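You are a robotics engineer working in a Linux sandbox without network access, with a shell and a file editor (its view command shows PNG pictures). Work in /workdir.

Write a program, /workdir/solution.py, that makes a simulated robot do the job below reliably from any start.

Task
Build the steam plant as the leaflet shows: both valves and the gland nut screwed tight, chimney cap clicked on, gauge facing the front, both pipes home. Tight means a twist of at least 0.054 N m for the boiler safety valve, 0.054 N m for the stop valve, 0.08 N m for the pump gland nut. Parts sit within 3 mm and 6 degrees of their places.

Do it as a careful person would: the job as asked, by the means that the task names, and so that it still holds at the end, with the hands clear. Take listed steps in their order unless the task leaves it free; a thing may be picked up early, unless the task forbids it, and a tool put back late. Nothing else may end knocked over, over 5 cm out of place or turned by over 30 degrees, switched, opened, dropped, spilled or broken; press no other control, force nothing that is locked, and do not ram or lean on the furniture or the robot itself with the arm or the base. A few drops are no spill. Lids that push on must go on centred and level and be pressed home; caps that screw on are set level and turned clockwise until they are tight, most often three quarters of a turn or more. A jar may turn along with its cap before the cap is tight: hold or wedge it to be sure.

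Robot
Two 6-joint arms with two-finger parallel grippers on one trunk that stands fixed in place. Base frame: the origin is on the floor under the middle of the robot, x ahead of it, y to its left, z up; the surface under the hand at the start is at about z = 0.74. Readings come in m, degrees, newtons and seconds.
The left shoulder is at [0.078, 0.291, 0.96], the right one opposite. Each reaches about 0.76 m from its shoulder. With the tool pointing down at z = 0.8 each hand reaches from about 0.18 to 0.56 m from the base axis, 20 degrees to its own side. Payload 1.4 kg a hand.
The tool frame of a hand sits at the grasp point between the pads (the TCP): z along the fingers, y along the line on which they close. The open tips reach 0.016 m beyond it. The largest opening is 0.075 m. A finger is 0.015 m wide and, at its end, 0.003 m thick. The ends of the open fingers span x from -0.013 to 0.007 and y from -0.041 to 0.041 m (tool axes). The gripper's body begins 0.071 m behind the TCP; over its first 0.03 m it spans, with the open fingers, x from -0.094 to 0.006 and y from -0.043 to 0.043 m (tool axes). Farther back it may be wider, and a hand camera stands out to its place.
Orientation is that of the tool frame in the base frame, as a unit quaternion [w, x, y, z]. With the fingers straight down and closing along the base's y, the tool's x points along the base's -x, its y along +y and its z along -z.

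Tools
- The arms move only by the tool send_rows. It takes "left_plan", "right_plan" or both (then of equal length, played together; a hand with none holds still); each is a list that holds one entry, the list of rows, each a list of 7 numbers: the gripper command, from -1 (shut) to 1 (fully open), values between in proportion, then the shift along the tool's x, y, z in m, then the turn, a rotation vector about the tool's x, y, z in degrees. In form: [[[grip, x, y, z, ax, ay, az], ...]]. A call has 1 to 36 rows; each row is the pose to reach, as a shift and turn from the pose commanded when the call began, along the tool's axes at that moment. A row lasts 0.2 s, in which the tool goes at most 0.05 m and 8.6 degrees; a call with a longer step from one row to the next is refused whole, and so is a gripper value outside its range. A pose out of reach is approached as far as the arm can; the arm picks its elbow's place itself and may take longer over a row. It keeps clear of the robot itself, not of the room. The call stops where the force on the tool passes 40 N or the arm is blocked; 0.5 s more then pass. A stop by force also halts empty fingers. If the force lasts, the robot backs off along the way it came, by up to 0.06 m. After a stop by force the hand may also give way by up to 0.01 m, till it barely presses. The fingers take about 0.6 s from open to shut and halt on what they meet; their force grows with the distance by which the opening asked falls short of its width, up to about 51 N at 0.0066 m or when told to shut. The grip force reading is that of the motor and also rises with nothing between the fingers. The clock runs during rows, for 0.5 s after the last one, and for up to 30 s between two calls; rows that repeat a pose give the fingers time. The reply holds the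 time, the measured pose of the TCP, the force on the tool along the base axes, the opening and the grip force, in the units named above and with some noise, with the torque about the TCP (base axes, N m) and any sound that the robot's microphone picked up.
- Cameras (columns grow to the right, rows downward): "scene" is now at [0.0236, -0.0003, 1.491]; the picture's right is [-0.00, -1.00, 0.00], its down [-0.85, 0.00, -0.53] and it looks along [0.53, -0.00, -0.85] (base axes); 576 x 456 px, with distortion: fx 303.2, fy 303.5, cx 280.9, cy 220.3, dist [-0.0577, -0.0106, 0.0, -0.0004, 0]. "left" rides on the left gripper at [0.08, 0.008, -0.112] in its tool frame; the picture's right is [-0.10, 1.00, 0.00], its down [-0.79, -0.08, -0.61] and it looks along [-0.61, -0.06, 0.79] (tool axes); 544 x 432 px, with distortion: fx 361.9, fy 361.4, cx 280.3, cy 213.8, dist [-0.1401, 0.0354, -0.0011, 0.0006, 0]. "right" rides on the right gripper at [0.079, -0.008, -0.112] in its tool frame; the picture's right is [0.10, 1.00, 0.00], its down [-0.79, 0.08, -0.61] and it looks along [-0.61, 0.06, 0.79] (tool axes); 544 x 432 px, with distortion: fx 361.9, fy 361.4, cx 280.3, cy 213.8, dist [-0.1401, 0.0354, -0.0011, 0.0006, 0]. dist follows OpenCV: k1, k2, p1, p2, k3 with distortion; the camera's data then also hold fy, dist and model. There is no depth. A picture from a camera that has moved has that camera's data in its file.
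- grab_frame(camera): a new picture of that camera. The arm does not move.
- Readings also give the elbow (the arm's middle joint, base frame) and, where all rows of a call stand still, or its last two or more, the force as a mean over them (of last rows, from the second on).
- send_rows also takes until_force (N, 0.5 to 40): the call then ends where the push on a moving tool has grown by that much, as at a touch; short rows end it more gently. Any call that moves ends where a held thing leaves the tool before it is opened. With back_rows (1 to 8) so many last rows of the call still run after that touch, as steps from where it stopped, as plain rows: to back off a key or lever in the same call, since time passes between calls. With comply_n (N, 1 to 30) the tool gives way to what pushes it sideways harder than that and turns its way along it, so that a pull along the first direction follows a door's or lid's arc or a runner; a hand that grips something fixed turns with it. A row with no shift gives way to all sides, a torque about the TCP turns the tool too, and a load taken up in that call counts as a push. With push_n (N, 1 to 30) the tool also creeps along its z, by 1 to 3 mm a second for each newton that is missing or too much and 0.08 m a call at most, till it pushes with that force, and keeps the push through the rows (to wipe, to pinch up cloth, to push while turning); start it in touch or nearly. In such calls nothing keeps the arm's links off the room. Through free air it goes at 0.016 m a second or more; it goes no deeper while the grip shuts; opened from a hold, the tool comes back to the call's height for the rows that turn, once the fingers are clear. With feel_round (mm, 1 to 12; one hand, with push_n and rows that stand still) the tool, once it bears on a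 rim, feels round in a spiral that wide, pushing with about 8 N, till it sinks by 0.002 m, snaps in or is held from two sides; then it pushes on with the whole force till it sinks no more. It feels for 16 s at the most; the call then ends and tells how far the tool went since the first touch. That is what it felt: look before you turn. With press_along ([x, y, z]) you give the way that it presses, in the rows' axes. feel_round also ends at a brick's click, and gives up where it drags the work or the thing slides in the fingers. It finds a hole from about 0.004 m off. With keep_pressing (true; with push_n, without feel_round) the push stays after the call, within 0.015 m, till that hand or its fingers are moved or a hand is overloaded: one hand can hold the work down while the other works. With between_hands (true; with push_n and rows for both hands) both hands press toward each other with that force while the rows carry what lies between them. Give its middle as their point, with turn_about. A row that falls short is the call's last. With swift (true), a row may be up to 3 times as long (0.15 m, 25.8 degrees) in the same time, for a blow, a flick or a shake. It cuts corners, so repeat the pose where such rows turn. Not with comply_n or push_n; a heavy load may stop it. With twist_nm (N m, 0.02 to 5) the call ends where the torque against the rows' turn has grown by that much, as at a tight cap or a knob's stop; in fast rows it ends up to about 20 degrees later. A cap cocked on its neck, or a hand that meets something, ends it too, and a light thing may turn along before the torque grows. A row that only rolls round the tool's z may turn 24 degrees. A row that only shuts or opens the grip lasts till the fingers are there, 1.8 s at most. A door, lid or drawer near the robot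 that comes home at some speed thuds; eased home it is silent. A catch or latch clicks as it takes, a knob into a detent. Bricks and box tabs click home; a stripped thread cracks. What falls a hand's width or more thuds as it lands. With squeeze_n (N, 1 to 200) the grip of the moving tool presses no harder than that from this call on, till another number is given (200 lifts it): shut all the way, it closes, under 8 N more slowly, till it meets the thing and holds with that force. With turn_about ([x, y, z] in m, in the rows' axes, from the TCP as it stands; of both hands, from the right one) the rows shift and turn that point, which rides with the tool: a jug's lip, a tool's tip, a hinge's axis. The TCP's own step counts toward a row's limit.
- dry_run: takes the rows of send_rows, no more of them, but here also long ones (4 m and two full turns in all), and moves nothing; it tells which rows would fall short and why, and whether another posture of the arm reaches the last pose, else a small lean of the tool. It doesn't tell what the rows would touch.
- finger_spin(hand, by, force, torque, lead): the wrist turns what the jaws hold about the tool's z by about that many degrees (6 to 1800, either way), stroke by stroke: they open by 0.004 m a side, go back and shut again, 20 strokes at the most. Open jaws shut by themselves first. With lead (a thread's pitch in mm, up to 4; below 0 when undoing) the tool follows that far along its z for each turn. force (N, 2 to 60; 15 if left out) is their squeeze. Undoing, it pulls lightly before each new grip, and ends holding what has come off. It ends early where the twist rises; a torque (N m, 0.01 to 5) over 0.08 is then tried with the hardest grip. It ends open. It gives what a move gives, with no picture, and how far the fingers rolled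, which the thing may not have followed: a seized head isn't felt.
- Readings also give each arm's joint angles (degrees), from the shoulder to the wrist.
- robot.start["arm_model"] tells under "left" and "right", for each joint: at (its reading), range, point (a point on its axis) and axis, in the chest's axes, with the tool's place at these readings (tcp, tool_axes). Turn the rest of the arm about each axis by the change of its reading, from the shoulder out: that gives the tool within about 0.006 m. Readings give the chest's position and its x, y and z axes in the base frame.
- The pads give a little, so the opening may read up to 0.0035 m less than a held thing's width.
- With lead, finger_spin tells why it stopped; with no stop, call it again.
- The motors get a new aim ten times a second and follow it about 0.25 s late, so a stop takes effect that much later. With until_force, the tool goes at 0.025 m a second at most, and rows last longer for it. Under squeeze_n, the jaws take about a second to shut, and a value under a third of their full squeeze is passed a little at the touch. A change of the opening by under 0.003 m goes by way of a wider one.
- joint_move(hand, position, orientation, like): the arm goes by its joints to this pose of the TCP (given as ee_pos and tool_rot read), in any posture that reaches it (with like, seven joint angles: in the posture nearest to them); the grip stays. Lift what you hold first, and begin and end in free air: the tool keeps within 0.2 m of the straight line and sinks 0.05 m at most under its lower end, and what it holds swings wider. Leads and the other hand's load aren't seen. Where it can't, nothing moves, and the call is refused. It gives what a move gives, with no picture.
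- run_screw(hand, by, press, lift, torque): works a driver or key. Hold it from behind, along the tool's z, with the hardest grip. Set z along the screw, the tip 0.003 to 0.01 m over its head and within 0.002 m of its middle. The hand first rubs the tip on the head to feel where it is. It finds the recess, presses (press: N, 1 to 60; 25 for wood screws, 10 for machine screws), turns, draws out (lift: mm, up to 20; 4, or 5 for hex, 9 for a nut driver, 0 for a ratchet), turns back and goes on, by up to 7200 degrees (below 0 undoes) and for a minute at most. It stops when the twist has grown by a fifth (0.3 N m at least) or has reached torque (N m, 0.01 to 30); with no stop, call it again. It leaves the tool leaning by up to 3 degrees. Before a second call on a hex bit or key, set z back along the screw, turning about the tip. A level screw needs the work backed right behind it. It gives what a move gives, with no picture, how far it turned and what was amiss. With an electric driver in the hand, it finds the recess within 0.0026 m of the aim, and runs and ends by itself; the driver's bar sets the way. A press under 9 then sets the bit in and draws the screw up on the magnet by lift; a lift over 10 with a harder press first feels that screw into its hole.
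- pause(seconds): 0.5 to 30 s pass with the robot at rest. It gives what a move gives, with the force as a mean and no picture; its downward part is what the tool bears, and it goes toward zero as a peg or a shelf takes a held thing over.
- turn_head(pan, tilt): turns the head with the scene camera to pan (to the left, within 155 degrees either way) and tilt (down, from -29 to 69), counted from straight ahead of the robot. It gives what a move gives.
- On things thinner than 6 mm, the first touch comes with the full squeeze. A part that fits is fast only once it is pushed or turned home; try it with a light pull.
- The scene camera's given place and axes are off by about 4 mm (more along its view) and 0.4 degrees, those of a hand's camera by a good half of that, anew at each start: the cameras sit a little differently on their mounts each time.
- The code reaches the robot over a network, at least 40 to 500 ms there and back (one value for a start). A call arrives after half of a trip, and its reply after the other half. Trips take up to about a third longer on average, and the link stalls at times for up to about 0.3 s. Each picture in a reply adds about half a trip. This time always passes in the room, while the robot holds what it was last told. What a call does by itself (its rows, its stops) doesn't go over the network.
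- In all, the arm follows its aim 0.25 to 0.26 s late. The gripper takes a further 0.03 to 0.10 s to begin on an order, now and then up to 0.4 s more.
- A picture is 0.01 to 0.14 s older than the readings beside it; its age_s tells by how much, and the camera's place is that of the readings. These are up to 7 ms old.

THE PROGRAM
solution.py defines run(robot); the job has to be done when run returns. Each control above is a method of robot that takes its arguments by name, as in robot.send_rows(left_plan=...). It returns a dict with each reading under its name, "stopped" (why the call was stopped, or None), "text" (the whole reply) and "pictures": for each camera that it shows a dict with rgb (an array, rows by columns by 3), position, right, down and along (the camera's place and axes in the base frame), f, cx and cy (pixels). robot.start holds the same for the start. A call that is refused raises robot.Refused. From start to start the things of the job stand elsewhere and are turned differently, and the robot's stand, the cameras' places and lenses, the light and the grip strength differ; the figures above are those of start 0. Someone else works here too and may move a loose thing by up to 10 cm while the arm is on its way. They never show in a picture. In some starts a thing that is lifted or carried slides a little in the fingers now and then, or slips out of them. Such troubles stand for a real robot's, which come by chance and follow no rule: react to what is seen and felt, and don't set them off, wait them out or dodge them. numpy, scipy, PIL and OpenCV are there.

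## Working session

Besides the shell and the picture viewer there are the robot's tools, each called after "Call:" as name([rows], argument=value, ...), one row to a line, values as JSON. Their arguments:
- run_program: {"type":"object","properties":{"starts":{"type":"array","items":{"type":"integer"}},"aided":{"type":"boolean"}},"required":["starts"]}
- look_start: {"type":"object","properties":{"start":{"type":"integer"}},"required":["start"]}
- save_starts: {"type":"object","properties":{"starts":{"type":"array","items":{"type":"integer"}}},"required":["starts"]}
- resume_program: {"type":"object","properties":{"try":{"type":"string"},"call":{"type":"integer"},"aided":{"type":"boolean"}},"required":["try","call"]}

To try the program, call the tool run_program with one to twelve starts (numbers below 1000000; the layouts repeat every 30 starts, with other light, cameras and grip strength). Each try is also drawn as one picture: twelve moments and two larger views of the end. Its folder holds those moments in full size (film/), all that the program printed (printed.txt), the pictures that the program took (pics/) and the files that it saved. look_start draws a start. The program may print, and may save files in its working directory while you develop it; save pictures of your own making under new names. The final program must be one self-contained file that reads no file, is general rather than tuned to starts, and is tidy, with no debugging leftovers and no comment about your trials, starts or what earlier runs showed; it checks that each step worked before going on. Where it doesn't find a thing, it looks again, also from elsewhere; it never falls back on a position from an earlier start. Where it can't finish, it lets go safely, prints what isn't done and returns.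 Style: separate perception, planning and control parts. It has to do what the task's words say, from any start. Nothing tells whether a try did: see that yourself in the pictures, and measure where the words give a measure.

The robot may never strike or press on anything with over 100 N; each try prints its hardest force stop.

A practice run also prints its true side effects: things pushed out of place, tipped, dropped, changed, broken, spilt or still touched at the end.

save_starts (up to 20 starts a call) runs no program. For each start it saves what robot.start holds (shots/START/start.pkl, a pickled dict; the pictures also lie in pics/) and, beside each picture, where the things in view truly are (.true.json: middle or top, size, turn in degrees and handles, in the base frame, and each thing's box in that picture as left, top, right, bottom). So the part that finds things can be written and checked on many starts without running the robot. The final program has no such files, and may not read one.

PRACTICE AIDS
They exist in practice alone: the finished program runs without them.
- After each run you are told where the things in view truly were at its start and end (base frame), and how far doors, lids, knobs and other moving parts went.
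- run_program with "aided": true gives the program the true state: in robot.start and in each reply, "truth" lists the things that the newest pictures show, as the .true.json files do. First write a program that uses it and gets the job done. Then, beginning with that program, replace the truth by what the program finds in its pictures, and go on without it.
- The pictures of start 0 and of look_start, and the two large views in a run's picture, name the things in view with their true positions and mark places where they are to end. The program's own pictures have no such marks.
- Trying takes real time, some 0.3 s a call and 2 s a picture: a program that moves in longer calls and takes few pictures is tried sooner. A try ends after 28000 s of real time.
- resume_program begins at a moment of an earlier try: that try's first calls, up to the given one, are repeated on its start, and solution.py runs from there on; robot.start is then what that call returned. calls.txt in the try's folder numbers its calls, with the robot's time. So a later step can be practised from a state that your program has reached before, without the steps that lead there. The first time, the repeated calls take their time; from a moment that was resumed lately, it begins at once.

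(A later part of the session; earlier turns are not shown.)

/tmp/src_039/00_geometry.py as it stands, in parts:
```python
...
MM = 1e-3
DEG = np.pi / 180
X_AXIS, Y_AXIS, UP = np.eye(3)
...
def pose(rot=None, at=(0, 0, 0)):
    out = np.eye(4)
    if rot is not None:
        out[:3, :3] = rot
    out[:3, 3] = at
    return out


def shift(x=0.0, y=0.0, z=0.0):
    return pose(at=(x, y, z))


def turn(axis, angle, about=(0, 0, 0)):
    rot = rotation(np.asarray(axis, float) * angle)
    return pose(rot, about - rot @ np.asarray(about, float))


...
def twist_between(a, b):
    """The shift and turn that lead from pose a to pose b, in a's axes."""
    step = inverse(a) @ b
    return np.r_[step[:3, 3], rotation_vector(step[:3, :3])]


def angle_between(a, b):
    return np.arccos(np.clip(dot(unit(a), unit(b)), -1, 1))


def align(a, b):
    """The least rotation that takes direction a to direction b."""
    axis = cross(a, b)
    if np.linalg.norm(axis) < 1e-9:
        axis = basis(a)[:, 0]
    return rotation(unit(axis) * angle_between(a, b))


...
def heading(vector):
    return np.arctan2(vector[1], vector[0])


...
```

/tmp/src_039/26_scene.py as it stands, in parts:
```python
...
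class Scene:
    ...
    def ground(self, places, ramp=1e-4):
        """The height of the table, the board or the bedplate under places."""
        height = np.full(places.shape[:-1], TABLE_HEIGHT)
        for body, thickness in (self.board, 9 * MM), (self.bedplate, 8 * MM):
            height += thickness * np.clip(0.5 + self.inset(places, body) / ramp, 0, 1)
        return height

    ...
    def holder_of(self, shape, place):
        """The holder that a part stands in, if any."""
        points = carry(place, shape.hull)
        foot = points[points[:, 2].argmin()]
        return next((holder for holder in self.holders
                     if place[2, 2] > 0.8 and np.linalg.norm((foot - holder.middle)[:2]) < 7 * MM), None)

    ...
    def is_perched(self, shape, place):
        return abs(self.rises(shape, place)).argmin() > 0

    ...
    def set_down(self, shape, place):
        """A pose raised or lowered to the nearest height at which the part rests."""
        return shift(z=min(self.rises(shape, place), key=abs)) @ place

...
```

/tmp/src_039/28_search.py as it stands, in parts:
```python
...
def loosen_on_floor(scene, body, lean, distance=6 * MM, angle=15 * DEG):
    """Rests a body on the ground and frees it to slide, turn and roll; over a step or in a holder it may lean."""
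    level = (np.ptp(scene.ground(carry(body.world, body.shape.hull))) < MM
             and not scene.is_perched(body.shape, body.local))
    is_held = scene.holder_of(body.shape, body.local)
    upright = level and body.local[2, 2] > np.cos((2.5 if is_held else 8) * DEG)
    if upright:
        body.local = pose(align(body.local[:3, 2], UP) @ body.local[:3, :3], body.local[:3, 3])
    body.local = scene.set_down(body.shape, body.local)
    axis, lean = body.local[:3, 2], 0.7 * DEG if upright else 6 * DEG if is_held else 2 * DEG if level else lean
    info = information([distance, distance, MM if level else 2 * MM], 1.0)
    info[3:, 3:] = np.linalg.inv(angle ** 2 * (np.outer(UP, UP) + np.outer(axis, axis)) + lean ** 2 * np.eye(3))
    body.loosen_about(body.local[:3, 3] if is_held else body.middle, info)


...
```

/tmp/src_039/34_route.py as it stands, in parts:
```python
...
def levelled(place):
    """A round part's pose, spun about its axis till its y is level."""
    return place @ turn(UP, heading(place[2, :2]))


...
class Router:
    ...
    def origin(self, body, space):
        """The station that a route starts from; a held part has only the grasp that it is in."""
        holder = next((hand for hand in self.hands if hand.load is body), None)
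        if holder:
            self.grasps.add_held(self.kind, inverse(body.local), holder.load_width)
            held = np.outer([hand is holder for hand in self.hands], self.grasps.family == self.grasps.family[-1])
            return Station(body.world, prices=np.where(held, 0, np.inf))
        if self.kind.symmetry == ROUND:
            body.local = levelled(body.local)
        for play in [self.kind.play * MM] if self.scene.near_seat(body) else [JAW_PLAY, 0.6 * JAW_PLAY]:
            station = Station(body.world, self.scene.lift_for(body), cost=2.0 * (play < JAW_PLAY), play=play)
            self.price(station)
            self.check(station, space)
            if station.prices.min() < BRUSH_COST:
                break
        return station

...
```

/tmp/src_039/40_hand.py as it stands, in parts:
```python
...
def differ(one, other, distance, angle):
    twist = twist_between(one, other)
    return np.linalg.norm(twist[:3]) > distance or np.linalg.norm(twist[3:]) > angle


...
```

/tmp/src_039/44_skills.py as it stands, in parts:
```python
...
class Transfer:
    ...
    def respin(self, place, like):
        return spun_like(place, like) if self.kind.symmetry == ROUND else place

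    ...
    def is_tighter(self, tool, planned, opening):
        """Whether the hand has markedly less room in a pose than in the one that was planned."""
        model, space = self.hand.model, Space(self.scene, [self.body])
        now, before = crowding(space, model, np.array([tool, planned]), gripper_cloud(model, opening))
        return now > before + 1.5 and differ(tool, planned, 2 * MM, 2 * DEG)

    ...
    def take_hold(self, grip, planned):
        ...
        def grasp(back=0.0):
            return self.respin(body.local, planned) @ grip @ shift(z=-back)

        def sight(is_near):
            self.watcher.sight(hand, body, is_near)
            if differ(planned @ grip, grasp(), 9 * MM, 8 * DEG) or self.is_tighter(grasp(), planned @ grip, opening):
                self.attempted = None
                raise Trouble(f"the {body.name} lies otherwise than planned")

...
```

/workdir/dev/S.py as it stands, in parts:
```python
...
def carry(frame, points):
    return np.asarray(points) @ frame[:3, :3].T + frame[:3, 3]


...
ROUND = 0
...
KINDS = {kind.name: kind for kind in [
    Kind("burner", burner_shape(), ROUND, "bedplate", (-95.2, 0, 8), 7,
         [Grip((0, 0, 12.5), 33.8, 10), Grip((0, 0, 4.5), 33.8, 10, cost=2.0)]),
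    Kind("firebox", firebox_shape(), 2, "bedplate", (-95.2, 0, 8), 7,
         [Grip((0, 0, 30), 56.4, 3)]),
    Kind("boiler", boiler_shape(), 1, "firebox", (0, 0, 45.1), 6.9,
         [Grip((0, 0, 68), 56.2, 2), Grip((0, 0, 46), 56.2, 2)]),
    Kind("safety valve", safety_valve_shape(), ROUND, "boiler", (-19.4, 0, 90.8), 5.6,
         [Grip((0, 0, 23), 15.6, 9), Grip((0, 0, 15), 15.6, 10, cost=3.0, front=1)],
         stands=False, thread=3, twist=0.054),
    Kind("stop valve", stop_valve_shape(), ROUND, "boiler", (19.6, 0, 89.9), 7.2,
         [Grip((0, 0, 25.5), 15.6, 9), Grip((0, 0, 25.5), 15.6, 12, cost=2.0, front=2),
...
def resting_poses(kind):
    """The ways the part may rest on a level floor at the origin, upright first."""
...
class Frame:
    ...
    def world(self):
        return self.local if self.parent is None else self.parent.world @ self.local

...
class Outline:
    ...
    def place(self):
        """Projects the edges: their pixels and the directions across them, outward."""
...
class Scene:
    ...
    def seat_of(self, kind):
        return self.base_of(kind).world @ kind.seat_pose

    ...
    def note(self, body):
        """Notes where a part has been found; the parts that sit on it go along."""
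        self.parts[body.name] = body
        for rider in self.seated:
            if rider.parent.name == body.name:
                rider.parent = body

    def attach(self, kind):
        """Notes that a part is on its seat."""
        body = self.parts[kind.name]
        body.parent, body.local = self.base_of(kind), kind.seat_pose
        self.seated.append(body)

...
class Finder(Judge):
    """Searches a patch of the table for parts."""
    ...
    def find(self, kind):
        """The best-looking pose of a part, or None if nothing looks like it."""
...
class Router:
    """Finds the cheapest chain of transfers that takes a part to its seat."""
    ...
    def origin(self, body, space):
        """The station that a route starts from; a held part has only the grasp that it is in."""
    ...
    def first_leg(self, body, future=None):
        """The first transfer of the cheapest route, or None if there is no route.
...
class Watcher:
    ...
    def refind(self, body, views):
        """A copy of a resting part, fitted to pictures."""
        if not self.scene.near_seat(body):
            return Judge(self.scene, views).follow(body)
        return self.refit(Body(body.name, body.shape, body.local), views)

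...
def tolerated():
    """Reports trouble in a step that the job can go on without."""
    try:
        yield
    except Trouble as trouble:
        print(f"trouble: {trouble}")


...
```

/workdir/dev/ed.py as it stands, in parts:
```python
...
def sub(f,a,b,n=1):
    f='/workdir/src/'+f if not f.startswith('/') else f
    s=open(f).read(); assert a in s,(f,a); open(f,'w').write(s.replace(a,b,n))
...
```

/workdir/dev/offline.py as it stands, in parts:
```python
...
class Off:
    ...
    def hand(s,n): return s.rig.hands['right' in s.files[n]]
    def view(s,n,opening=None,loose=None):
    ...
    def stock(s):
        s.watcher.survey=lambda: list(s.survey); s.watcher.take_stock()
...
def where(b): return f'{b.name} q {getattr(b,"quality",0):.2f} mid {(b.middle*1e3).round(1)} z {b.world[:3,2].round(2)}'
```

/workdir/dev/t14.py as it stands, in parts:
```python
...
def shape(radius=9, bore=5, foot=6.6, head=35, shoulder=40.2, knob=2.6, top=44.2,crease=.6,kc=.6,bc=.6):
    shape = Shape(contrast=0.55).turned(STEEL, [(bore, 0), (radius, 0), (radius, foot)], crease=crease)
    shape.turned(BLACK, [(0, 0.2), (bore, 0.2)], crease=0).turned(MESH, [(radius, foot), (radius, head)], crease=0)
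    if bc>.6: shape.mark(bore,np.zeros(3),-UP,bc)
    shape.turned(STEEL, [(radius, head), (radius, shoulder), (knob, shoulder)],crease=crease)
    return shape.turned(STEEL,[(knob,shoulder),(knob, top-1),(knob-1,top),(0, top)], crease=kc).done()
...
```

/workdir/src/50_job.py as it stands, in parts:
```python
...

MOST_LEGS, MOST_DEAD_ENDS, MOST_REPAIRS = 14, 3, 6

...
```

```bash
cd /workdir/dev; cat > g225.py <<'EOF'
from offline import *
O=Off('039_start225'); O.stock(); sc=O.scene; W=O.watcher
for n in ("burner","firebox","boiler","safety valve","stop valve"):
    k=KINDS[n]; sc.parts[n].local=sc.seat_of(k) ; sc.parts[n].parent=None; sc.attach(k)
for b in sc.parts.values(): print(where(b))
K=KINDS['gauge']; g=sc.parts['gauge']
def plan(label):
    R=Router(sc,O.rig.hands,K)
    leg=R.first_leg(g)
    if leg is None: print(label,'none'); return None
    t=g.world@leg.pick
    print(label,leg.hand.side,'cost',round(leg.cost,2),'w',leg.width,'final',leg.station.final,'to',leg.station.place[:3,3].round(3),leg.station.place[:3,2].round(2),leg.station.place[:3,1].round(2),'tool z',t[:3,2].round(2),'x',t[:3,0].round(2),'origin min',leg.origin.prices.min(1).round(2))
    return leg
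plan('start')
pickle.dump({n:(b.world) for n,b in sc.parts.items()},open('/tmp/g225.pkl','wb'))
for n,op in ((294,.024),(297,.024),(315,.043),(317,.043),(319,.043),(325,.024),(327,.024),(348,.043),(350,.043),(352,.043),(368,.043),(370,.043),(372,.043),(378,.024),(380,.024),(396,.043),(398,.043),(401,.043),(403,.043)):
    v=O.view(n,op)
    if n==315:
        sc.parts.pop('gauge'); f=Finder(sc,[v,O.view(317,op),O.view(325,.024)],(.28,-.36),(.44,-.2)); g=f.find(K); sc.note(g)
    f=W.refind(g,[v]); g.local=f.local; g.quality=f.quality
    print(n,where(g),'y',g.world[:3,1].round(2), 'low',carry(g.world,g.shape.hull)[:,2].min().round(4))
    plan(n)
EOF
time ./py g225.py
```

```text
boiler q 1.10 mid [465.2 112.8 852. ] z [-0.  0.  1.]
firebox q 1.07 mid [465.5 121.  783. ] z [-0.  0.  1.]
tank q 1.08 mid [ 574.4 -273.1  779.9] z [0.01 0.   1.  ]
pump q 1.07 mid [ 498.  -176.4  784.8] z [-0. -0.  1.]
wide pipe q 1.03 mid [330.5  10.9 782. ] z [-0. -0.  1.]
narrow pipe q 1.06 mid [330.7 -84.5 776.1] z [0.01 0.   1.  ]
lid q 1.06 mid [ 267.6 -329.7  758.9] z [-0.32  0.    0.95]
chimney q 1.09 mid [536.  226.7 785.5] z [-0. -0.  1.]
ram q 0.99 mid [598.8 -60.1 783.2] z [-0. -0.  1.]
gauge q 1.04 mid [352.3  47.6 755.2] z [ 0.23 -0.97  0.  ]
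burner q 0.89 mid [465.5 121.  765.6] z [-0.  0.  1.]
strainer q 1.00 mid [ 423.  -310.7  770.7] z [-0.    0.01  1.  ]
cap q 1.15 mid [326.2 136.  757. ] z [-0. -0.  1.]
gland nut q 1.18 mid [ 340.9 -188.5  757. ] z [0. 0. 1.]
stop valve q 1.17 mid [465.5 101.4 907. ] z [-0.  0.  1.]
safety valve q 0.99 mid [465.5 140.4 908.1] z [-0.  0.  1.]
start right cost 21.71 w 0.0116 final False to [ 0.35 -0.25  0.76] [ 0. -1.  0.] [0. 0. 1.] tool z [-0.02 -0.01 -1.  ] x [ 0.23 -0.97  0.  ] origin min [9.07 2.87]
294 gauge q 1.03 mid [352.7  47.6 755.6] z [ 0.24 -0.97  0.01] y [0.01 0.01 1.  ] low 0.7487
294 right cost 21.71 w 0.0116 final False to [ 0.35 -0.25  0.76] [ 0. -1.  0.] [0. 0. 1.] tool z [-0.01 -0.01 -1.  ] x [ 0.24 -0.97  0.01] origin min [9.06 2.87]
297 gauge q 1.00 mid [352.2  47.6 755.6] z [ 0.26 -0.97  0.04] y [-0.02  0.03  1.  ] low 0.7487
297 right cost 21.7 w 0.0116 final False to [ 0.35 -0.25  0.76] [ 0. -1.  0.] [0. 0. 1.] tool z [ 0.02 -0.03 -1.  ] x [ 0.26 -0.97  0.04] origin min [9.06 2.87]
315 gauge q 0.99 mid [ 353.4 -273.7  756.8] z [ 0.02 -1.    0.  ] y [-0.04  0.    1.  ] low 0.7495
315 right cost 11.91 w 0.031 final False to [0.33 0.09 0.75] [-0.  0.  1.] [-0.5  -0.87 -0.  ] tool z [ 0.02  0.64 -0.77] x [-0.04  0.77  0.64] origin min [7.37 0.62]
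317 gauge q 0.86 mid [ 353.5 -273.6  756.3] z [ 0.01 -1.    0.01] y [-0.01  0.01  1.  ] low 0.7494
317 right cost 12.0 w 0.031 final False to [0.33 0.09 0.75] [-0.  0.  1.] [-0.5  -0.87 -0.  ] tool z [ 0.    0.64 -0.77] x [-0.02  0.77  0.64] origin min [7.37 0.62]
319 gauge q 0.86 mid [ 353.  -272.8  755.3] z [ 0.   -1.   -0.02] y [ 0.04 -0.02  1.  ] low 0.7476
319 right cost 18.02 w 0.031 final False to [0.33 0.09 0.75] [-0.  0.  1.] [-0.5  -0.87 -0.  ] tool z [-0.03  0.66 -0.75] x [0.02 0.75 0.66] origin min [inf 0.9]
325 gauge q 0.99 mid [ 354.1 -273.8  756.7] z [ 0.02 -1.   -0.05] y [ 0.04 -0.05  1.  ] low 0.7483
325 right cost 12.77 w 0.031 final False to [0.33 0.09 0.75] [-0.  0.  1.] [-0.26 -0.97  0.  ] tool z [-0.21  0.66 -0.73] x [-0.19  0.7   0.69] origin min [7.32 0.91]
327 gauge q 0.98 mid [ 353.4 -273.5  754.9] z [ 0.02 -1.    0.01] y [0.05 0.01 1.  ] low 0.7475
327 right cost 18.81 w 0.031 final False to [ 0.35 -0.25  0.76] [ 0. -1.  0.] [0. 0. 1.] tool z [-0.04 -0.18 -0.98] x [ 0.03 -0.98  0.18] origin min [ inf 0.91]
348 gauge q 0.96 mid [ 351.7 -272.3  754.6] z [ 0.02 -1.    0.01] y [0.05 0.01 1.  ] low 0.7471
348 right cost 18.85 w 0.031 final False to [ 0.35 -0.25  0.76] [ 0. -1.  0.] [0. 0. 1.] tool z [-0.05 -0.01 -1.  ] x [ 0.02 -1.    0.01] origin min [ inf 0.93]
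350 gauge q 0.97 mid [ 351.7 -272.6  755. ] z [ 0.03 -1.    0.  ] y [0.04 0.   1.  ] low 0.7476
350 right cost 17.97 w 0.031 final False to [0.33 0.09 0.75] [-0.  0.  1.] [-0.5  -0.87 -0.  ] tool z [-0.05  0.64 -0.77] x [0.   0.77 0.64] origin min [ inf 0.91]
352 gauge q 1.01 mid [ 351.7 -271.9  755.1] z [ 0.02 -1.    0.05] y [-0.05  0.05  1.  ] low 0.7479
352 right cost 13.29 w 0.031 final False to [0.33 0.09 0.75] [-0.  0.  1.] [-0.5  -0.87 -0.  ] tool z [-0.1   0.44 -0.89] x [-0.27  0.85  0.45] origin min [ inf 0.91]
368 gauge q 0.94 mid [ 352.  -274.4  754.9] z [-0.04 -1.    0.03] y [0.02 0.03 1.  ] low 0.748
368 right cost 13.06 w 0.031 final False to [0.33 0.09 0.75] [-0.  0.  1.] [-0.26 -0.97  0.  ] tool z [ 0.    0.48 -0.88] x [0.04 0.88 0.48] origin min [ inf 0.89]
370 gauge q 0.92 mid [ 352.2 -274.2  754.9] z [-0.04 -1.    0.02] y [0.03 0.02 1.  ] low 0.7479
370 right cost 14.64 w 0.031 final False to [0.33 0.09 0.75] [-0.  0.  1.] [-0.26 -0.97  0.  ] tool z [ 0.25  0.41 -0.88] x [0.48 0.74 0.47] origin min [ inf 0.88]
372 gauge q 0.87 mid [ 351.1 -273.9  756.1] z [-0.05 -1.   -0.01] y [ 0.01 -0.01  1.  ] low 0.749
372 right cost 12.04 w 0.031 final False to [0.33 0.09 0.75] [-0.  0.  1.] [-0.5  -0.87 -0.  ] tool z [ 0.02  0.65 -0.76] x [0.05 0.76 0.65] origin min [7.76 0.88]
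378 gauge q 0.95 mid [ 352.4 -273.9  754.6] z [-0.04 -1.    0.02] y [0.01 0.02 1.  ] low 0.7477
378 right cost 14.01 w 0.031 final False to [0.33 0.09 0.75] [-0.  0.  1.] [-0.26 -0.97  0.  ] tool z [ 0.14  0.46 -0.88] x [0.26 0.84 0.48] origin min [ inf 0.89]
380 gauge q 1.01 mid [ 352.2 -273.4  754.5] z [-0.05 -1.    0.03] y [-0.06  0.04  1.  ] low 0.747
380 right cost 18.81 w 0.031 final False to [ 0.35 -0.25  0.76] [ 0. -1.  0.] [0. 0. 1.] tool z [ 0.06 -0.04 -1.  ] x [-0.05 -1.    0.03] origin min [ inf 0.88]
396 gauge q 0.94 mid [ 351.6 -274.7  756.5] z [-0.03 -1.    0.01] y [-0.01  0.01  1.  ] low 0.7496
396 right cost 12.01 w 0.031 final False to [0.33 0.09 0.75] [-0.  0.  1.] [-0.5  -0.87 -0.  ] tool z [ 0.03  0.63 -0.78] x [0.02 0.78 0.63] origin min [7.24 0.6 ]
398 gauge q 0.96 mid [ 351.6 -274.6  757. ] z [-0.04 -1.   -0.  ] y [-0.04 -0.    1.  ] low 0.7496
398 right cost 12.05 w 0.031 final False to [0.33 0.09 0.75] [-0.  0.  1.] [-0.5  -0.87 -0.  ] tool z [ 0.06  0.64 -0.76] x [0.   0.77 0.64] origin min [7.21 0.6 ]
401 gauge q 0.88 mid [ 352.  -274.8  757.1] z [-0.04 -1.   -0.05] y [ 0.04 -0.05  1.  ] low 0.7488
401 right cost 12.08 w 0.031 final False to [0.33 0.09 0.75] [-0.  0.  1.] [-0.5  -0.87 -0.  ] tool z [-0.    0.68 -0.73] x [0.06 0.73 0.68] origin min [7.31 0.88]
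403 gauge q 1.00 mid [ 351.7 -274.   755.3] z [-0.04 -1.   -0.01] y [ 0.05 -0.01  1.  ] low 0.7478
403 right cost 18.02 w 0.031 final False to [0.33 0.09 0.75] [-0.  0.  1.] [-0.5  -0.87 -0.  ] tool z [-0.01  0.65 -0.76] x [0.06 0.76 0.65] origin min [ inf 0.88]
real	1m17.489s
user	1m16.838s
sys	0m0.504s
```

```bash
cd /workdir; for r in runs/035_* runs/039_*; do echo "$r: $(sort $r/printed.txt | uniq -c | sed 's/trouble: //; s/^ *//' | tr '\n' ';')"; done; sed -n 108,250p src/26_scene.py; cat src/00_geometry.py | grep -n "def " 
```

```text
runs/035_start211: 1 the steam plant is built;1 the ram is not where it was;2 the safety valve lies otherwise than planned;3 the strainer is not where it was;3 the strainer lies otherwise than planned;
runs/035_start212: 1 the steam plant is built;1 the firebox is not where it was;
runs/035_start215: 1 not fitted: strainer, gland nut, lid, ram, wide pipe, narrow pipe;1 the jaws do not get back to the safety valve;1 the strainer could not be fitted;1 the strainer is not on its seat;3 there is no way to take the strainer to its seat;
runs/035_start216: 1 the steam plant is built;1 the pump is not where it was;
runs/035_start219: 1 the steam plant is built;1 the ram lies otherwise than planned;1 the tank has shifted in the jaws;1 there is no way to take the ram to its seat;
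runs/035_start220: 1 the steam plant is built;
runs/035_start222: 1 the steam plant is built;1 the ram does not go in;
runs/035_start223: 1 the steam plant is built;1 the burner is not where it was;
runs/035_start231: 1 the steam plant is built;1 the boiler has shifted in the jaws;1 the ram is held otherwise than planned;1 the ram lies otherwise than planned;2 the strainer has shifted in the jaws;1 there is no way to take the boiler to its seat;1 there is no way to take the strainer to its seat;
runs/035_start235: 1 not fitted: tank, pump, strainer, gland nut, lid, ram, wide pipe, narrow pipe;1 the boiler does not go in;1 the boiler has left its seat;1 the boiler is not where it was;1 the chimney has shifted in the jaws;1 the narrow pipe is nowhere to be seen;3 the ram is nowhere to be seen;1 the tank could not be fitted;1 the tank does not go in;1 the tank is not where it was;3 the tank is nowhere to be seen;
runs/035_start236: 1 the steam plant is built;1 the safety valve lies otherwise than planned;
runs/035_start238: 1 the steam plant is built;1 the strainer is not where it was;1 the strainer lies otherwise than planned;
runs/039_start224: 1 the steam plant is built;1 the ram has left the jaws;1 the right arm does not reach;
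runs/039_start225: 1 not fitted: gauge, chimney, cap, tank, pump, strainer, gland nut, lid, ram, wide pipe, narrow pipe;1 the gauge could not be fitted;1 the gauge is held otherwise than planned;8 the gauge lies otherwise than planned;
runs/039_start226: 1 the steam plant is built;1 the ram does not go in;
runs/039_start227: 1 the steam plant is built;1 the chimney is not where it was;1 the gland nut is not where it was;1 the ram lies otherwise than planned;2 the right arm does not reach;
runs/039_start228: 1 the steam plant is built;1 the boiler has left the jaws;
runs/039_start229: 1 the steam plant is built;1 the burner lies otherwise than planned;
runs/039_start230: 1 the steam plant is built;
runs/039_start234: 1 the steam plant is built;2 the ram lies otherwise than planned;1 there is no way to take the ram to its seat;
runs/039_start237: 1 the steam plant is built;
runs/039_start241: 1 the steam plant is built;1 the gauge lies otherwise than planned;1 the left arm does not reach;1 the safety valve lies otherwise than planned;3 the strainer is not where it was;
runs/039_start245: 1 the steam plant is built;2 the boiler has shifted in the jaws;1 the right arm does not reach;1 the tank has left the jaws;
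runs/039_start265: 1 the steam plant is built;
    def ground(self, places, ramp=1e-4):
        """The height of the table, the board or the bedplate under places."""
        height = np.full(places.shape[:-1], TABLE_HEIGHT)
        for body, thickness in (self.board, 9 * MM), (self.bedplate, 8 * MM):
            height += thickness * np.clip(0.5 + self.inset(places, body) / ramp, 0, 1)
        return height

    def in_holder(self, name):
        """The pose of a part that stands in the holder made for it."""
        middle = np.mean(HOLDERS_ON_BOARD[name], 0) * MM
        return self.board.world @ shift(*middle, 12 * MM)

    def base_of(self, kind):
        return self.bedplate if kind.base == "bedplate" else self.parts[kind.base]

    def seat_of(self, kind):
        return self.base_of(kind).world @ kind.seat_pose

    def seat_like(self, kind, place):
        """Of the poses that put a part on its seat, the one nearest to a place."""
        seat = self.seat_of(kind)
        if kind.symmetry == ROUND:
            return spun_like(seat, place)
        return max((seat @ twin for twin in kind.twins), key=lambda twin: twin[:3, 0] @ place[:3, 0])

    def near_seat(self, body):
        kind = KINDS[body.name]
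        if kind.base in KINDS and not self.is_seated(KINDS[kind.base]):
            return False
        offset = (body.world - self.seat_of(kind))[:3, 3]
        return np.hypot(*offset[:2]) < 10 * MM and offset[2] > -5 * MM

    def is_captive(self, body):
        """Whether a part may have caught on its thread or catch, and must not be lifted."""
        kind = KINDS[body.name]
        return (kind.is_fastener and body.parent is None and self.near_seat(body) and body.world[2, 2] > 0.99
                and (body.world - self.seat_of(kind))[2, 3] < (kind.entry - 1.5) * MM)

    def is_askew(self, body):
        """Whether a part leans on the pin in its well."""
        kind = KINDS[body.name]
        return (kind.well > 0 and body.parent is None and self.near_seat(body) and 0.85 < body.world[2, 2] < 0.995
                and (body.world - self.seat_of(kind))[2, 3] < kind.entry * MM)

    def is_fast(self, kind):
        return not kind.is_fastener or kind.name in self.fastened

    def is_seated(self, kind):
        return self.parts.get(kind.name) in self.seated

    def is_pinned(self, kind):
        """Whether a later part holds this one down."""
        return self.parts.get(PINNED_BY.get(kind.name)) in self.seated

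    def note(self, body):
        """Notes where a part has been found; the parts that sit on it go along."""
        self.parts[body.name] = body
        for rider in self.seated:
            if rider.parent.name == body.name:
                rider.parent = body

    def attach(self, kind):
        """Notes that a part is on its seat."""
        body = self.parts[kind.name]
        body.parent, body.local = self.base_of(kind), kind.seat_pose
        self.seated.append(body)

    def detach(self, body):
        """Notes that a part stands where it is by itself."""
        body.local, body.parent = body.world, None
        if body in self.seated:
            self.seated.remove(body)

    def foreseen(self, kind):
        """The scene as it will be when a part's turn comes."""
        scene = copy.copy(self)
        scene.parts, scene.seated = {name: copy.copy(body) for name, body in self.parts.items()}, []
        for earlier in itertools.takewhile(lambda other: other is not kind, KINDS.values()):
            scene.parts[earlier.name] = Body(earlier.name, earlier.shape, np.eye(4))
            scene.attach(earlier)
        return scene

    def holder_of(self, shape, place):
        """The holder that a part stands in, if any."""
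        points = carry(place, shape.hull)
        foot = points[points[:, 2].argmin()]
        return next((holder for holder in self.holders
                     if place[2, 2] > 0.8 and np.linalg.norm((foot - holder.middle)[:2]) < 7 * MM), None)

    def ledges(self):
        """The middles and radii of the flat tops that a part may fall onto."""
        ledges = [(carry(holder.world, UP * holder.shape.high[2]), holder.shape.high[0] - MM)
                  for holder in self.holders]
        if self.is_seated(KINDS["boiler"]):
            ledges.append((carry(self.parts["boiler"].world, UP * BOILER_TOP), BOILER_TOP_RADIUS))
        return ledges

    def rises(self, shape, place):
        """By how much a part must rise to rest in its holder, or else on the ground and on each ledge under it."""
        points = carry(place, shape.skin if place[2, 2] < 0.999 else shape.hull)
        if self.holder_of(shape, place):
            return np.array([BOARD_TOP + 3 * MM - points[:, 2].min()])
        rises = [(self.ground(points) - points[:, 2]).max()]
        for middle, radius in self.ledges():
            if np.linalg.norm((carry(place, shape.middle) - middle)[:2]) < shape.radius + radius:
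                skin = carry(place, shape.skin) - middle
                over = skin[np.hypot(*skin[:, :2].T) < radius, 2]
                rises += [max(-over.min(), rises[0])] if len(over) else []
        return np.array(rises)

    def is_perched(self, shape, place):
        return abs(self.rises(shape, place)).argmin() > 0

    def lift_for(self, body):
        """How far a part must rise to come free of where it rests."""
        if self.near_seat(body):
            return LIFT + KINDS[body.name].rim
        holder = self.holder_of(body.shape, body.world)
        return LIFT + (holder.shape.high[2] if holder else 0)

    def set_down(self, shape, place):
        """A pose raised or lowered to the nearest height at which the part rests."""
        return shift(z=min(self.rises(shape, place), key=abs)) @ place

    def imbalance(self, shape, place):
        """How far a part's centre lies beside what it rests on, or would if it leant a little."""
        if self.holder_of(shape, place) or self.is_perched(shape, place):
            return 0.0
        points = carry(place, shape.skin)
        heights, places = points[:, 2] - self.ground(points), np.float32(points[:, :2] / MM)
        lowest = heights.argmin()
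        resting = (heights - heights[lowest]) / MM < 1.5 + 0.08 * np.linalg.norm(places - places[lowest], axis=1)
        return max(-cv2.pointPolygonTest(cv2.convexHull(places[resting]), places.mean(0).tolist(), True), 0) * MM

    @staticmethod
    def inset(places, body):
        """How far inside a plate's rim the places lie."""
        local = (places[..., :2] - body.world[:2, 3]) @ body.world[:2, :2]
        return (body.shape.high[:2] - abs(local)).min(-1)

    @property
    def fixtures(self):
        return [self.board, self.bedplate] + self.holders
28:def unit(v):
33:def cross(a, b):
40:def dot(a, b):
44:def rotation(vector):
48:def rotation_vector(matrix):
52:def pose(rot=None, at=(0, 0, 0)):
60:def shift(x=0.0, y=0.0, z=0.0):
64:def turn(axis, angle, about=(0, 0, 0)):
69:def inverse(frame):
74:def carry(frame, points):
78:def twist_to_pose(twist):
82:def twist_between(a, b):
88:def angle_between(a, b):
92:def align(a, b):
100:def spun_like(place, other):
106:def basis(z):
113:def heading(vector):
117:def tool_rotation(yaw, pitch, roll=0.0):
```

```bash
cd /workdir; cat dev/ed.py; cat dev/build.py; cat src/40_hand.py | sed -n 1,273p
```

```text
import re
def sub(f,a,b,n=1):
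    f='/workdir/src/'+f if not f.startswith('/') else f
    s=open(f).read(); assert a in s,(f,a); open(f,'w').write(s.replace(a,b,n))
def method(f,name,new,cls=None):
    """replace (or, with an empty text, delete) a method or function"""
    f='/workdir/src/'+f; s=open(f).read(); k=s.index('class '+cls) if cls else 0
    m=re.compile(r'^( *)def %s\('%name,re.M).search(s,k); ind=len(m.group(1)); i=m.start()
    if s[:i].rstrip('\n').split('\n')[-1].strip().startswith('@'): i=s.rindex('\n',0,i-1)+1
    e=re.compile(r'\n\n+(?= {0,%d}\S)'%ind).search(s,m.end()); j=e.start() if e else len(s.rstrip('\n'))
    new=new.strip('\n')
    s=s[:i]+new+s[j:] if new else s[:i].rstrip('\n')+s[j:]
    open(f,'w').write(s)
import glob,sys
def source(skip=()):
    return '\n'.join(open(f).read().rstrip('\n')+'\n' for f in sorted(glob.glob('/workdir/src/*.py')))
if __name__=='__main__':
    open('/workdir/dev/S.py','w').write(source())
    if len(sys.argv)>1: open('/workdir/solution.py','w').write(source())

# =============================================================================
# Control: one arm
# =============================================================================

ROW_SHIFT, ROW_TURN, MOST_ROWS = 45 * MM, 8 * DEG, 36
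STIFFNESS = np.array([80.0, 80, 80, 10, 10, 10])
FRICTION = np.array([0.17, 0.45, 0.3, 0.23, 0.23, 0.23]) * DEG
NIMBLENESS = np.array([0.1, 0.01, 0.5, 1, 1, 0])
THINNEST = 3.4 * MM
POSE_SCATTER = np.diag(np.r_[np.full(3, 0.6 * MM), np.full(3, 0.15 * DEG)] ** 2)


class Trouble(Exception):
    """A step did not go as planned."""


class Blocked(Trouble):
    """An arm did not get where it was sent."""


class Lost(Trouble):
    """A part is not where it was thought to be."""


class Dropped(Lost):
    """A part has fallen from the jaws."""


class Unseen(Trouble):
    """The pictures do not show how a part lies in the jaws."""


def differ(one, other, distance, angle):
    twist = twist_between(one, other)
    return np.linalg.norm(twist[:3]) > distance or np.linalg.norm(twist[3:]) > angle


def straight(start, goal, step=5 * MM):
    """Poses along a straight line, without the first."""
    twist = twist_between(start, goal)
    count = int(max(np.linalg.norm(twist[:3]) / step, np.linalg.norm(twist[3:]) / (4 * DEG))) + 1
    return np.array([start @ twist_to_pose(twist * (i + 1) / count) for i in range(count)])


class Hand:
    """Moves one arm and keeps track of its aim, its true pose and its load."""

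    def __init__(self, rig, side):
        self.rig, self.side = rig, side
        self.model = ArmModel(side, rig.robot.start)
        self.optics = rig.robot.start["pictures"][side]
        self.frame = Frame(np.eye(4))
        self.correction = np.eye(4)
        self.load, self.load_width = None, 0.0
        self.asked, self.astray = WIDEST, False
        self.read(rig.robot.start)
        self.aim, self.lead, self.lead_samples = self.angles, np.zeros(6), 0

    def read(self, reply):
        self.angles, self.readings = self.model.read_angles(reply), reply[self.side + "_joint angles"]
        self.opening, self.twist = reply[self.side + "_finger_gap"], reply[self.side + "_torque"][2]
        self.frame.local = self.correction @ self.model.tool(self.angles)

    @property
    def pose(self):
        return self.frame.local

    def solve(self, poses):
        return self.model.solve(inverse(self.correction) @ poses)

    def anchor(self, view):
        """Takes the tool's pose from a picture that its camera has just taken."""
        self.frame.local = view.tool.world
        self.correction = self.pose @ inverse(self.model.tool(self.angles))

    def bodies(self):
        return arm_bodies(self.model, self.angles, self.opening)

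    def send(self, aims, opening=None, **options):
        """Plays motor angles as rows, with further rows between those that lie too far apart."""
        self.asked = self.asked if opening is None else float(np.clip(opening, 0, WIDEST))
        aims = np.vstack([self.aim, aims])
        counts = np.int32(self.row_shares(aims) / 1.05) + 1
        aims = np.vstack([np.linspace(a, b, count + 1)[1:] for a, b, count in zip(aims, aims[1:], counts)])
        for first in range(0, len(aims), MOST_ROWS):
            batch = aims[first:first + MOST_ROWS]
            origin = forward(self.model.base, self.aim)[0]
            rows = [[2 * self.asked / WIDEST - 1,
                     *(twist_between(origin, tool) / [1, 1, 1, DEG, DEG, DEG]).tolist()]
                    for tool in forward(self.model.base, batch)[0]]
            reply = self.rig.call("send_rows", **{self.side + "_plan": [rows]}, **options)
            self.aim = batch[-1]
            stop = reply["stopped"] or "leant on" in reply["text"] and "it leant on something"
            self.rig.has_knocked |= bool(stop)
            if stop or "out of reach" in reply["text"]:
                self.reset_aim()
            self.check_hold("left the tool" in reply["text"])
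            if stop or abs(self.aim - batch[-1]).max() > 3 * DEG:
                raise Blocked(f"the {self.side} arm fell short: {stop or 'out of reach'}")

    def check_hold(self, has_left=False):
        if self.is_laden and (has_left or self.is_empty):
            body, self.load, self.lead = self.load, None, np.zeros(6)
            body.local, body.parent = body.world, None
            raise Dropped(f"the {body.name} has left the jaws")

    def lags(self, distance, angle):
        return differ(*self.model.tool(np.array([self.aim - self.lead, self.angles])), distance, angle)

    def reset_aim(self):
        """Aims the arm at where it is: rows count from the last aim, which a stop leaves unknown."""
        self.aim, self.astray = self.angles, True
        tool = forward(self.model.base, self.aim)[0]
        with contextlib.suppress(Trouble):
            self.rig.call("joint_move", hand=self.side, position=tool[:3, 3].tolist(), like=self.readings,
                          orientation=np.roll(Rotation.from_matrix(tool[:3, :3]).as_quat(), 1).tolist())
            self.astray = False

    def row_shares(self, path):
        """What share of the longest row each step of a path takes."""
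        tools = forward(self.model.base, path)[0]
        shifts = np.linalg.norm(np.diff(tools[:, :3, 3], axis=0), axis=1)
        turns = np.arccos(np.clip(((tools[1:, :3, :3] * tools[:-1, :3, :3]).sum((1, 2)) - 1) / 2, -1, 1))
        return np.maximum(shifts / ROW_SHIFT, turns / ROW_TURN)

    def paced(self, path, pace):
        """Rows along a path of motor angles, eased in and out, at a share of the top speed."""
        fine = fine_path(np.vstack([self.aim, path]), 2 * DEG)
        cost = np.r_[0, np.cumsum(self.row_shares(fine) + 1e-9)] / pace
        speeds = np.ones(int(cost[-1] + 2))
        speeds[[0, -1]] = 0.5
        marks = np.cumsum(speeds) * cost[-1] / speeds.sum()
        return np.transpose([np.interp(marks, cost, joint) for joint in fine.T])

    def follow(self, path, pace, opening=None):
        """Goes along motor angles through free air, aiming ahead by what load and friction hold back."""
        path = np.vstack([self.angles, path])
        drag = FRICTION * np.tanh((path[-1] - path[max(len(path) - 5, 0)]) / (0.3 * DEG))
        aims = np.clip(path[1:] + self.lead + drag, self.model.low - [0, 0, 6 * DEG, 0, 0, 0], self.model.high - DEG)
        self.send(self.paced(aims, pace), opening)
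        if not self.is_laden and self.lags(5.5 * MM, 2 * DEG):
            self.send([self.aim] * 2)
        if self.lags(*np.array([7 * MM, 3 * DEG]) * (5 if self.load else 1)):
            self.reset_aim()
        elif self.is_laden:
            self.lead_samples = min(self.lead_samples + 1, 4)
            self.lead = self.lead + (self.aim - self.angles - drag - self.lead) / self.lead_samples

    def travel(self, path, pace=1.0, opening=None):
        if self.astray:
            self.reset_aim()
        self.correction, self.lead_samples = np.eye(4), 0
        self.follow(path, pace, opening)

    def reaches(self, goal):
        return self.model.leeway(self.solve(goal)) > -DEG

    def head_for(self, goal, pace=0.4):
        """Goes straight toward a pose, as far as the arm can."""
        path = self.solve(straight(self.pose, goal))
        leeways = self.model.leeway(path)
        self.follow(path[np.cumsum(leeways < min(leeways[0], 0) - 6 * DEG) == 0], pace)

    def move(self, goal, pace=0.4):
        if not self.reaches(goal):
            raise Trouble(f"the {self.side} arm does not reach")
        self.head_for(goal, pace)

    def settle(self, goal, within, point=(0, 0, 0), tries=4):
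        """Nudges the joints of least friction till a point that rides with the tool is near its goal.

        Returns how far off it stays."""
        gain, last = 1.0, np.zeros(3)
        for attempt in range(tries + 1):
            miss = carry(goal, point) - carry(self.pose, point)
            if np.linalg.norm(miss * [1, 1, 0.7]) < within or attempt == tries:
                return np.linalg.norm(miss)
            gain, last = gain * (0.7 if miss @ last < 0 else 1), miss
            levers = self.levers(point)
            step = NIMBLENESS * (levers @ np.linalg.solve(levers.T * NIMBLENESS @ levers + 1e-4 * np.eye(3), miss))
            strain = (self.aim - self.angles - self.lead).clip(-FRICTION, FRICTION)
            slack = (np.sign(step) * FRICTION - strain) * np.tanh(abs(step) / (0.1 * DEG))
            self.send([self.aim + gain * (step.clip(-1.5 * DEG, 1.5 * DEG) + 0.8 * slack)] * 2)

    def bear(self, poses, forces, point, in_line=0.0):
        """Goes through poses, one a row, with a point of the tool bearing down.

        The share in_line of the force comes from aiming straight lower, so that a part sinks without drift."""
        levers, forces = self.levers(point) @ -UP, np.broadcast_to(forces, len(poses))
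        give = levers @ (levers / STIFFNESS)
        lowered = np.array([shift(z=-in_line * give * force) @ tool for tool, force in zip(poses, forces)])
        self.send(self.solve(lowered) + self.lead + (1 - in_line) * np.outer(forces, levers / STIFFNESS))

    def relax(self):
        """Takes all force off the tool."""
        self.lead, self.lead_samples = np.zeros(6), 0
        self.send(self.paced([self.angles], 0.5))

    def grip(self, opening, squeeze=200):
        self.send([self.aim], opening, squeeze_n=squeeze)

    @property
    def is_empty(self):
        return self.opening < THINNEST

    @property
    def is_laden(self):
        return self.load is not None and self.asked == 0

    def holds(self, width):
        return not self.is_empty and -5 * MM < self.opening - width < 2.5 * MM

    def levers(self, point):
        """How a point that rides with the tool moves as each joint turns."""
        tool, places, axes = forward(self.model.base, self.angles)
        return cross(axes, carry(tool, point) - places[:-1])

    def look(self):
        """A picture from the hand's camera, placed by the readings."""
        picture = self.rig.call("grab_frame", camera=self.side)["pictures"][self.side]
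        self.angles = backward(self.model.base, camera_pose(picture) @ inverse(self.model.mount))
        self.frame.local = self.correction @ self.model.tool(self.angles)
        return self.view_of(picture)

    def view_of(self, picture):
        place, jacobian, spread = self.model.expect(lambda error: self.model.camera(self.angles, error))
        view = View(picture, place).loosen(np.linalg.inv(spread + POSE_SCATTER))
        view.learn = lambda *outcome: self.model.learn(jacobian, *outcome)
        view.tool = Frame(inverse(self.model.camera_mount()), view)
        view.screens = gripper_bodies(view.tool, self.opening) + self.rig.other(self).bodies()
        return view

    def find_mount(self):
        """Measures how the camera sits on the gripper, from the outline of the open fingers."""
        tool = Frame(np.eye(4))
        mount, jacobian, before = self.model.expect(self.model.camera_mount)
        view = View(self.optics, mount, tool).loosen(np.linalg.inv(before))
        bodies = gripper_bodies(tool, self.opening)
        pairs = [(view, body) for body in bodies if body.name == "finger"]
        _, (after,) = fit(pairs, [view], bodies, (8, 5, 3, 2, 1, 0.7))
        self.model.learn(jacobian, before, twist_between(mount, view.local), after)


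class Rig:
    """The link to the robot."""

    def __init__(self, robot):
        self.robot = robot
        self.hands = [Hand(self, side) for side in ("left", "right")]
        self.clicks, self.has_knocked = 0, False

    def other(self, hand):
        return self.hands[hand is self.hands[0]]

    def call(self, name, **arguments):
        try:
            reply = getattr(self.robot, name)(**arguments)
        except self.robot.Refused as refusal:
            raise Trouble(f"{name} was refused: {refusal}") from refusal
        if "left_ee_pos" in reply:
            self.clicks += any(sound in reply["text"].partition("heard:")[2] for sound in ("snap", "click"))
            for hand in self.hands:
                hand.read(reply)
        return reply

    def overview(self, pan, tilt):
        """A picture from the head camera."""
        self.call("turn_head", pan=pan, tilt=tilt)
        picture = self.call("grab_frame", camera="scene")["pictures"]["scene"]
        view = View(picture, camera_pose(picture)).loosen(information(5 * MM, 0.5 * DEG))
        view.screens = [body for hand in self.hands for body in hand.bodies()]
        return view
```

```bash
cd /workdir/dev; sed -n 76,121p ../src/00_geometry.py; cat > e1.py <<'EOF'
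from ed import *
DIFFER='''def differ(one, other, distance, angle):
    twist = twist_between(one, other)
    return np.linalg.norm(twist[:3]) > distance or np.linalg.norm(twist[3:]) > angle


'''
sub('40_hand.py',DIFFER,'')
sub('00_geometry.py','def angle_between(a, b):',DIFFER+'def angle_between(a, b):')
sub('28_search.py','''    level = (np.ptp(scene.ground(carry(body.world, body.shape.hull))) < MM
             and not scene.is_perched(body.shape, body.local))
    is_held = scene.holder_of(body.shape, body.local)
''','''    level, is_held = scene.is_level(body.shape, body.local), scene.holder_of(body.shape, body.local)
''')
sub('26_scene.py','''    def lift_for(self, body):''','''    def is_level(self, shape, place):
        return np.ptp(self.ground(carry(place, shape.hull))) < MM and not self.is_perched(shape, place)

    def lift_for(self, body):''')
sub('26_scene.py','''    def imbalance(self, shape, place):''','''    def rested(self, kind, place):
        """A lying part's pose without the small errors of a fit: as it must rest on level ground."""
        if abs(place[2, 2]) > 0.8 or not self.is_level(kind.shape, place):
            return place
        ups = [rest[2, :3] for rest in resting_poses(kind)]
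        spins = kind.twins if kind.symmetry != ROUND else [turn(UP, heading(place[2]) + np.pi)]
        up = max((carry(place @ spin, up) - place[:3, 3] for up in ups for spin in spins), key=lambda up: up[2])
        middle = carry(place, kind.shape.middle)
        righted = self.set_down(kind.shape, shift(*middle) @ pose(align(up, UP)) @ shift(*-middle) @ place)
        return place if differ(righted, place, 5 * MM, 6 * DEG) else righted

    def imbalance(self, shape, place):''')
sub('34_route.py','''        if self.kind.symmetry == ROUND:
            body.local = levelled(body.local)
''','''        body.local = self.scene.rested(self.kind, body.local)
        if self.kind.symmetry == ROUND:
            body.local = levelled(body.local)
''')
sub('44_skills.py','''            self.watcher.sight(hand, body, is_near)
            if differ(planned @ grip, grasp(), 9 * MM, 8 * DEG) or self.is_tighter(grasp(), planned @ grip, opening):
''','''            self.watcher.sight(hand, body, is_near)
            seen = self.scene.rested(self.kind, self.respin(body.local, planned)) @ grip
            if differ(planned @ grip, seen, 9 * MM, 8 * DEG) or self.is_tighter(seen, planned @ grip, opening):
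''')
sub('50_job.py','MOST_REPAIRS = 14, 3, 6','MOST_REPAIRS = 20, 3, 6')
EOF
python3 e1.py && python3 build.py && cat > r1.py <<'EOF'
from offline import *
for k in KINDS.values():
    t=time.time(); R=resting_poses(k)
    print(k.name,k.symmetry,[r[2,:3].round(2).tolist() for r in R],round(time.time()-t,2))
EOF
./py r1.py
```

```text
def twist_to_pose(twist):
    return pose(rotation(twist[3:]), twist[:3])


def twist_between(a, b):
    """The shift and turn that lead from pose a to pose b, in a's axes."""
    step = inverse(a) @ b
    return np.r_[step[:3, 3], rotation_vector(step[:3, :3])]


def angle_between(a, b):
    return np.arccos(np.clip(dot(unit(a), unit(b)), -1, 1))


def align(a, b):
    """The least rotation that takes direction a to direction b."""
    axis = cross(a, b)
    if np.linalg.norm(axis) < 1e-9:
        axis = basis(a)[:, 0]
    return rotation(unit(axis) * angle_between(a, b))


def spun_like(place, other):
    """A pose, spun about its z to come nearest to another."""
    rot = place[:3, :3].T @ other[:3, :3]
    return place @ turn(UP, np.arctan2(rot[1, 0] - rot[0, 1], rot[0, 0] + rot[1, 1]))


def basis(z):
    z = unit(z)
    x = X_AXIS if abs(z[0]) < 0.9 else Y_AXIS
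    x = unit(x - z * (x @ z))
    return np.stack([x, cross(z, x), z], 1)


def heading(vector):
    return np.arctan2(vector[1], vector[0])


def tool_rotation(yaw, pitch, roll=0.0):
    """Fingers down, then leant by pitch toward the heading yaw, then rolled."""
    return (rotation(UP * yaw) @ rotation(-Y_AXIS * pitch) @ np.diag([-1.0, 1.0, -1.0])
            @ rotation(UP * roll))

burner 0 [[0.0, 0.0, 1.0], [0.0, 0.0, -1.0], [-1.0, 0.0, 0.0]] 0.03
firebox 2 [[0.0, 0.0, 1.0], [0.88, -0.47, 0.0], [-0.94, -0.34, -0.0], [-1.0, 0.07, 0.0], [-0.26, 0.0, -0.97], [0.0, 1.0, 0.0]] 0.04
boiler 1 [[0.0, 0.0, 1.0], [0.86, 0.52, -0.0], [-0.73, 0.69, -0.04], [-0.72, -0.69, -0.08], [-0.96, -0.2, -0.22], [-0.0, -0.98, -0.17], [0.0, 1.0, 0.01], [-0.05, 0.48, -0.88], [-0.15, -0.46, -0.88]] 0.06
safety valve 0 [[0.0, 0.0, 1.0], [-1.0, 0.0, 0.0], [-0.18, 0.0, -0.98]] 0.02
stop valve 0 [[0.0, 0.0, 1.0], [-1.0, 0.0, 0.06], [0.0, 0.0, -1.0]] 0.03
gauge 1 [[0.0, 0.0, 1.0], [0.0, 1.0, 0.0], [0.0, -1.0, 0.0], [-0.95, -0.1, 0.31], [0.95, -0.1, 0.31]] 0.05
chimney 0 [[0.0, 0.0, 1.0], [-1.0, 0.0, 0.0], [0.0, 0.0, -1.0]] 0.02
cap 0 [[0.0, 0.0, 1.0], [0.0, 0.0, -1.0], [-0.96, 0.0, 0.3]] 0.05
tank 1 [[0.0, 0.0, 1.0], [0.74, 0.67, 0.0], [0.74, -0.67, 0.0], [-0.87, -0.49, 0.0], [-0.87, 0.49, -0.0], [-1.0, 0.0, 0.0], [0.49, 0.84, -0.22], [0.49, -0.84, -0.22], [-0.0, 0.97, -0.25], [-0.0, -0.97, -0.25], [-0.43, -0.87, -0.24], [-0.43, 0.87, -0.24], [-0.08, 0.0, -1.0]] 0.05
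pump 2 [[0.0, 0.0, 1.0], [-0.0, -0.97, -0.26], [0.38, -0.9, -0.2], [-0.47, -0.87, -0.17], [-1.0, -0.03, 0.0], [-0.93, 0.35, -0.07], [0.0, 0.0, -1.0]] 0.04
strainer 0 [[0.0, 0.0, 1.0], [-1.0, 0.0, 0.0], [0.0, 0.0, -1.0]] 0.02
gland nut 0 [[0.0, 0.0, 1.0], [0.0, 0.0, -1.0], [-1.0, 0.0, 0.0]] 0.02
lid 0 [[0.0, 0.0, 1.0], [-0.67, 0.0, -0.74], [0.0, 0.0, -1.0]] 0.06
ram 0 [[0.0, 0.0, 1.0], [-1.0, 0.0, 0.09]] 0.04
wide pipe 2 [[0.0, 0.0, 1.0], [0.0, -1.0, -0.08]] 0.07
narrow pipe 2 [[0.0, 0.0, 1.0], [-0.0, 0.99, -0.11]] 0.07
```

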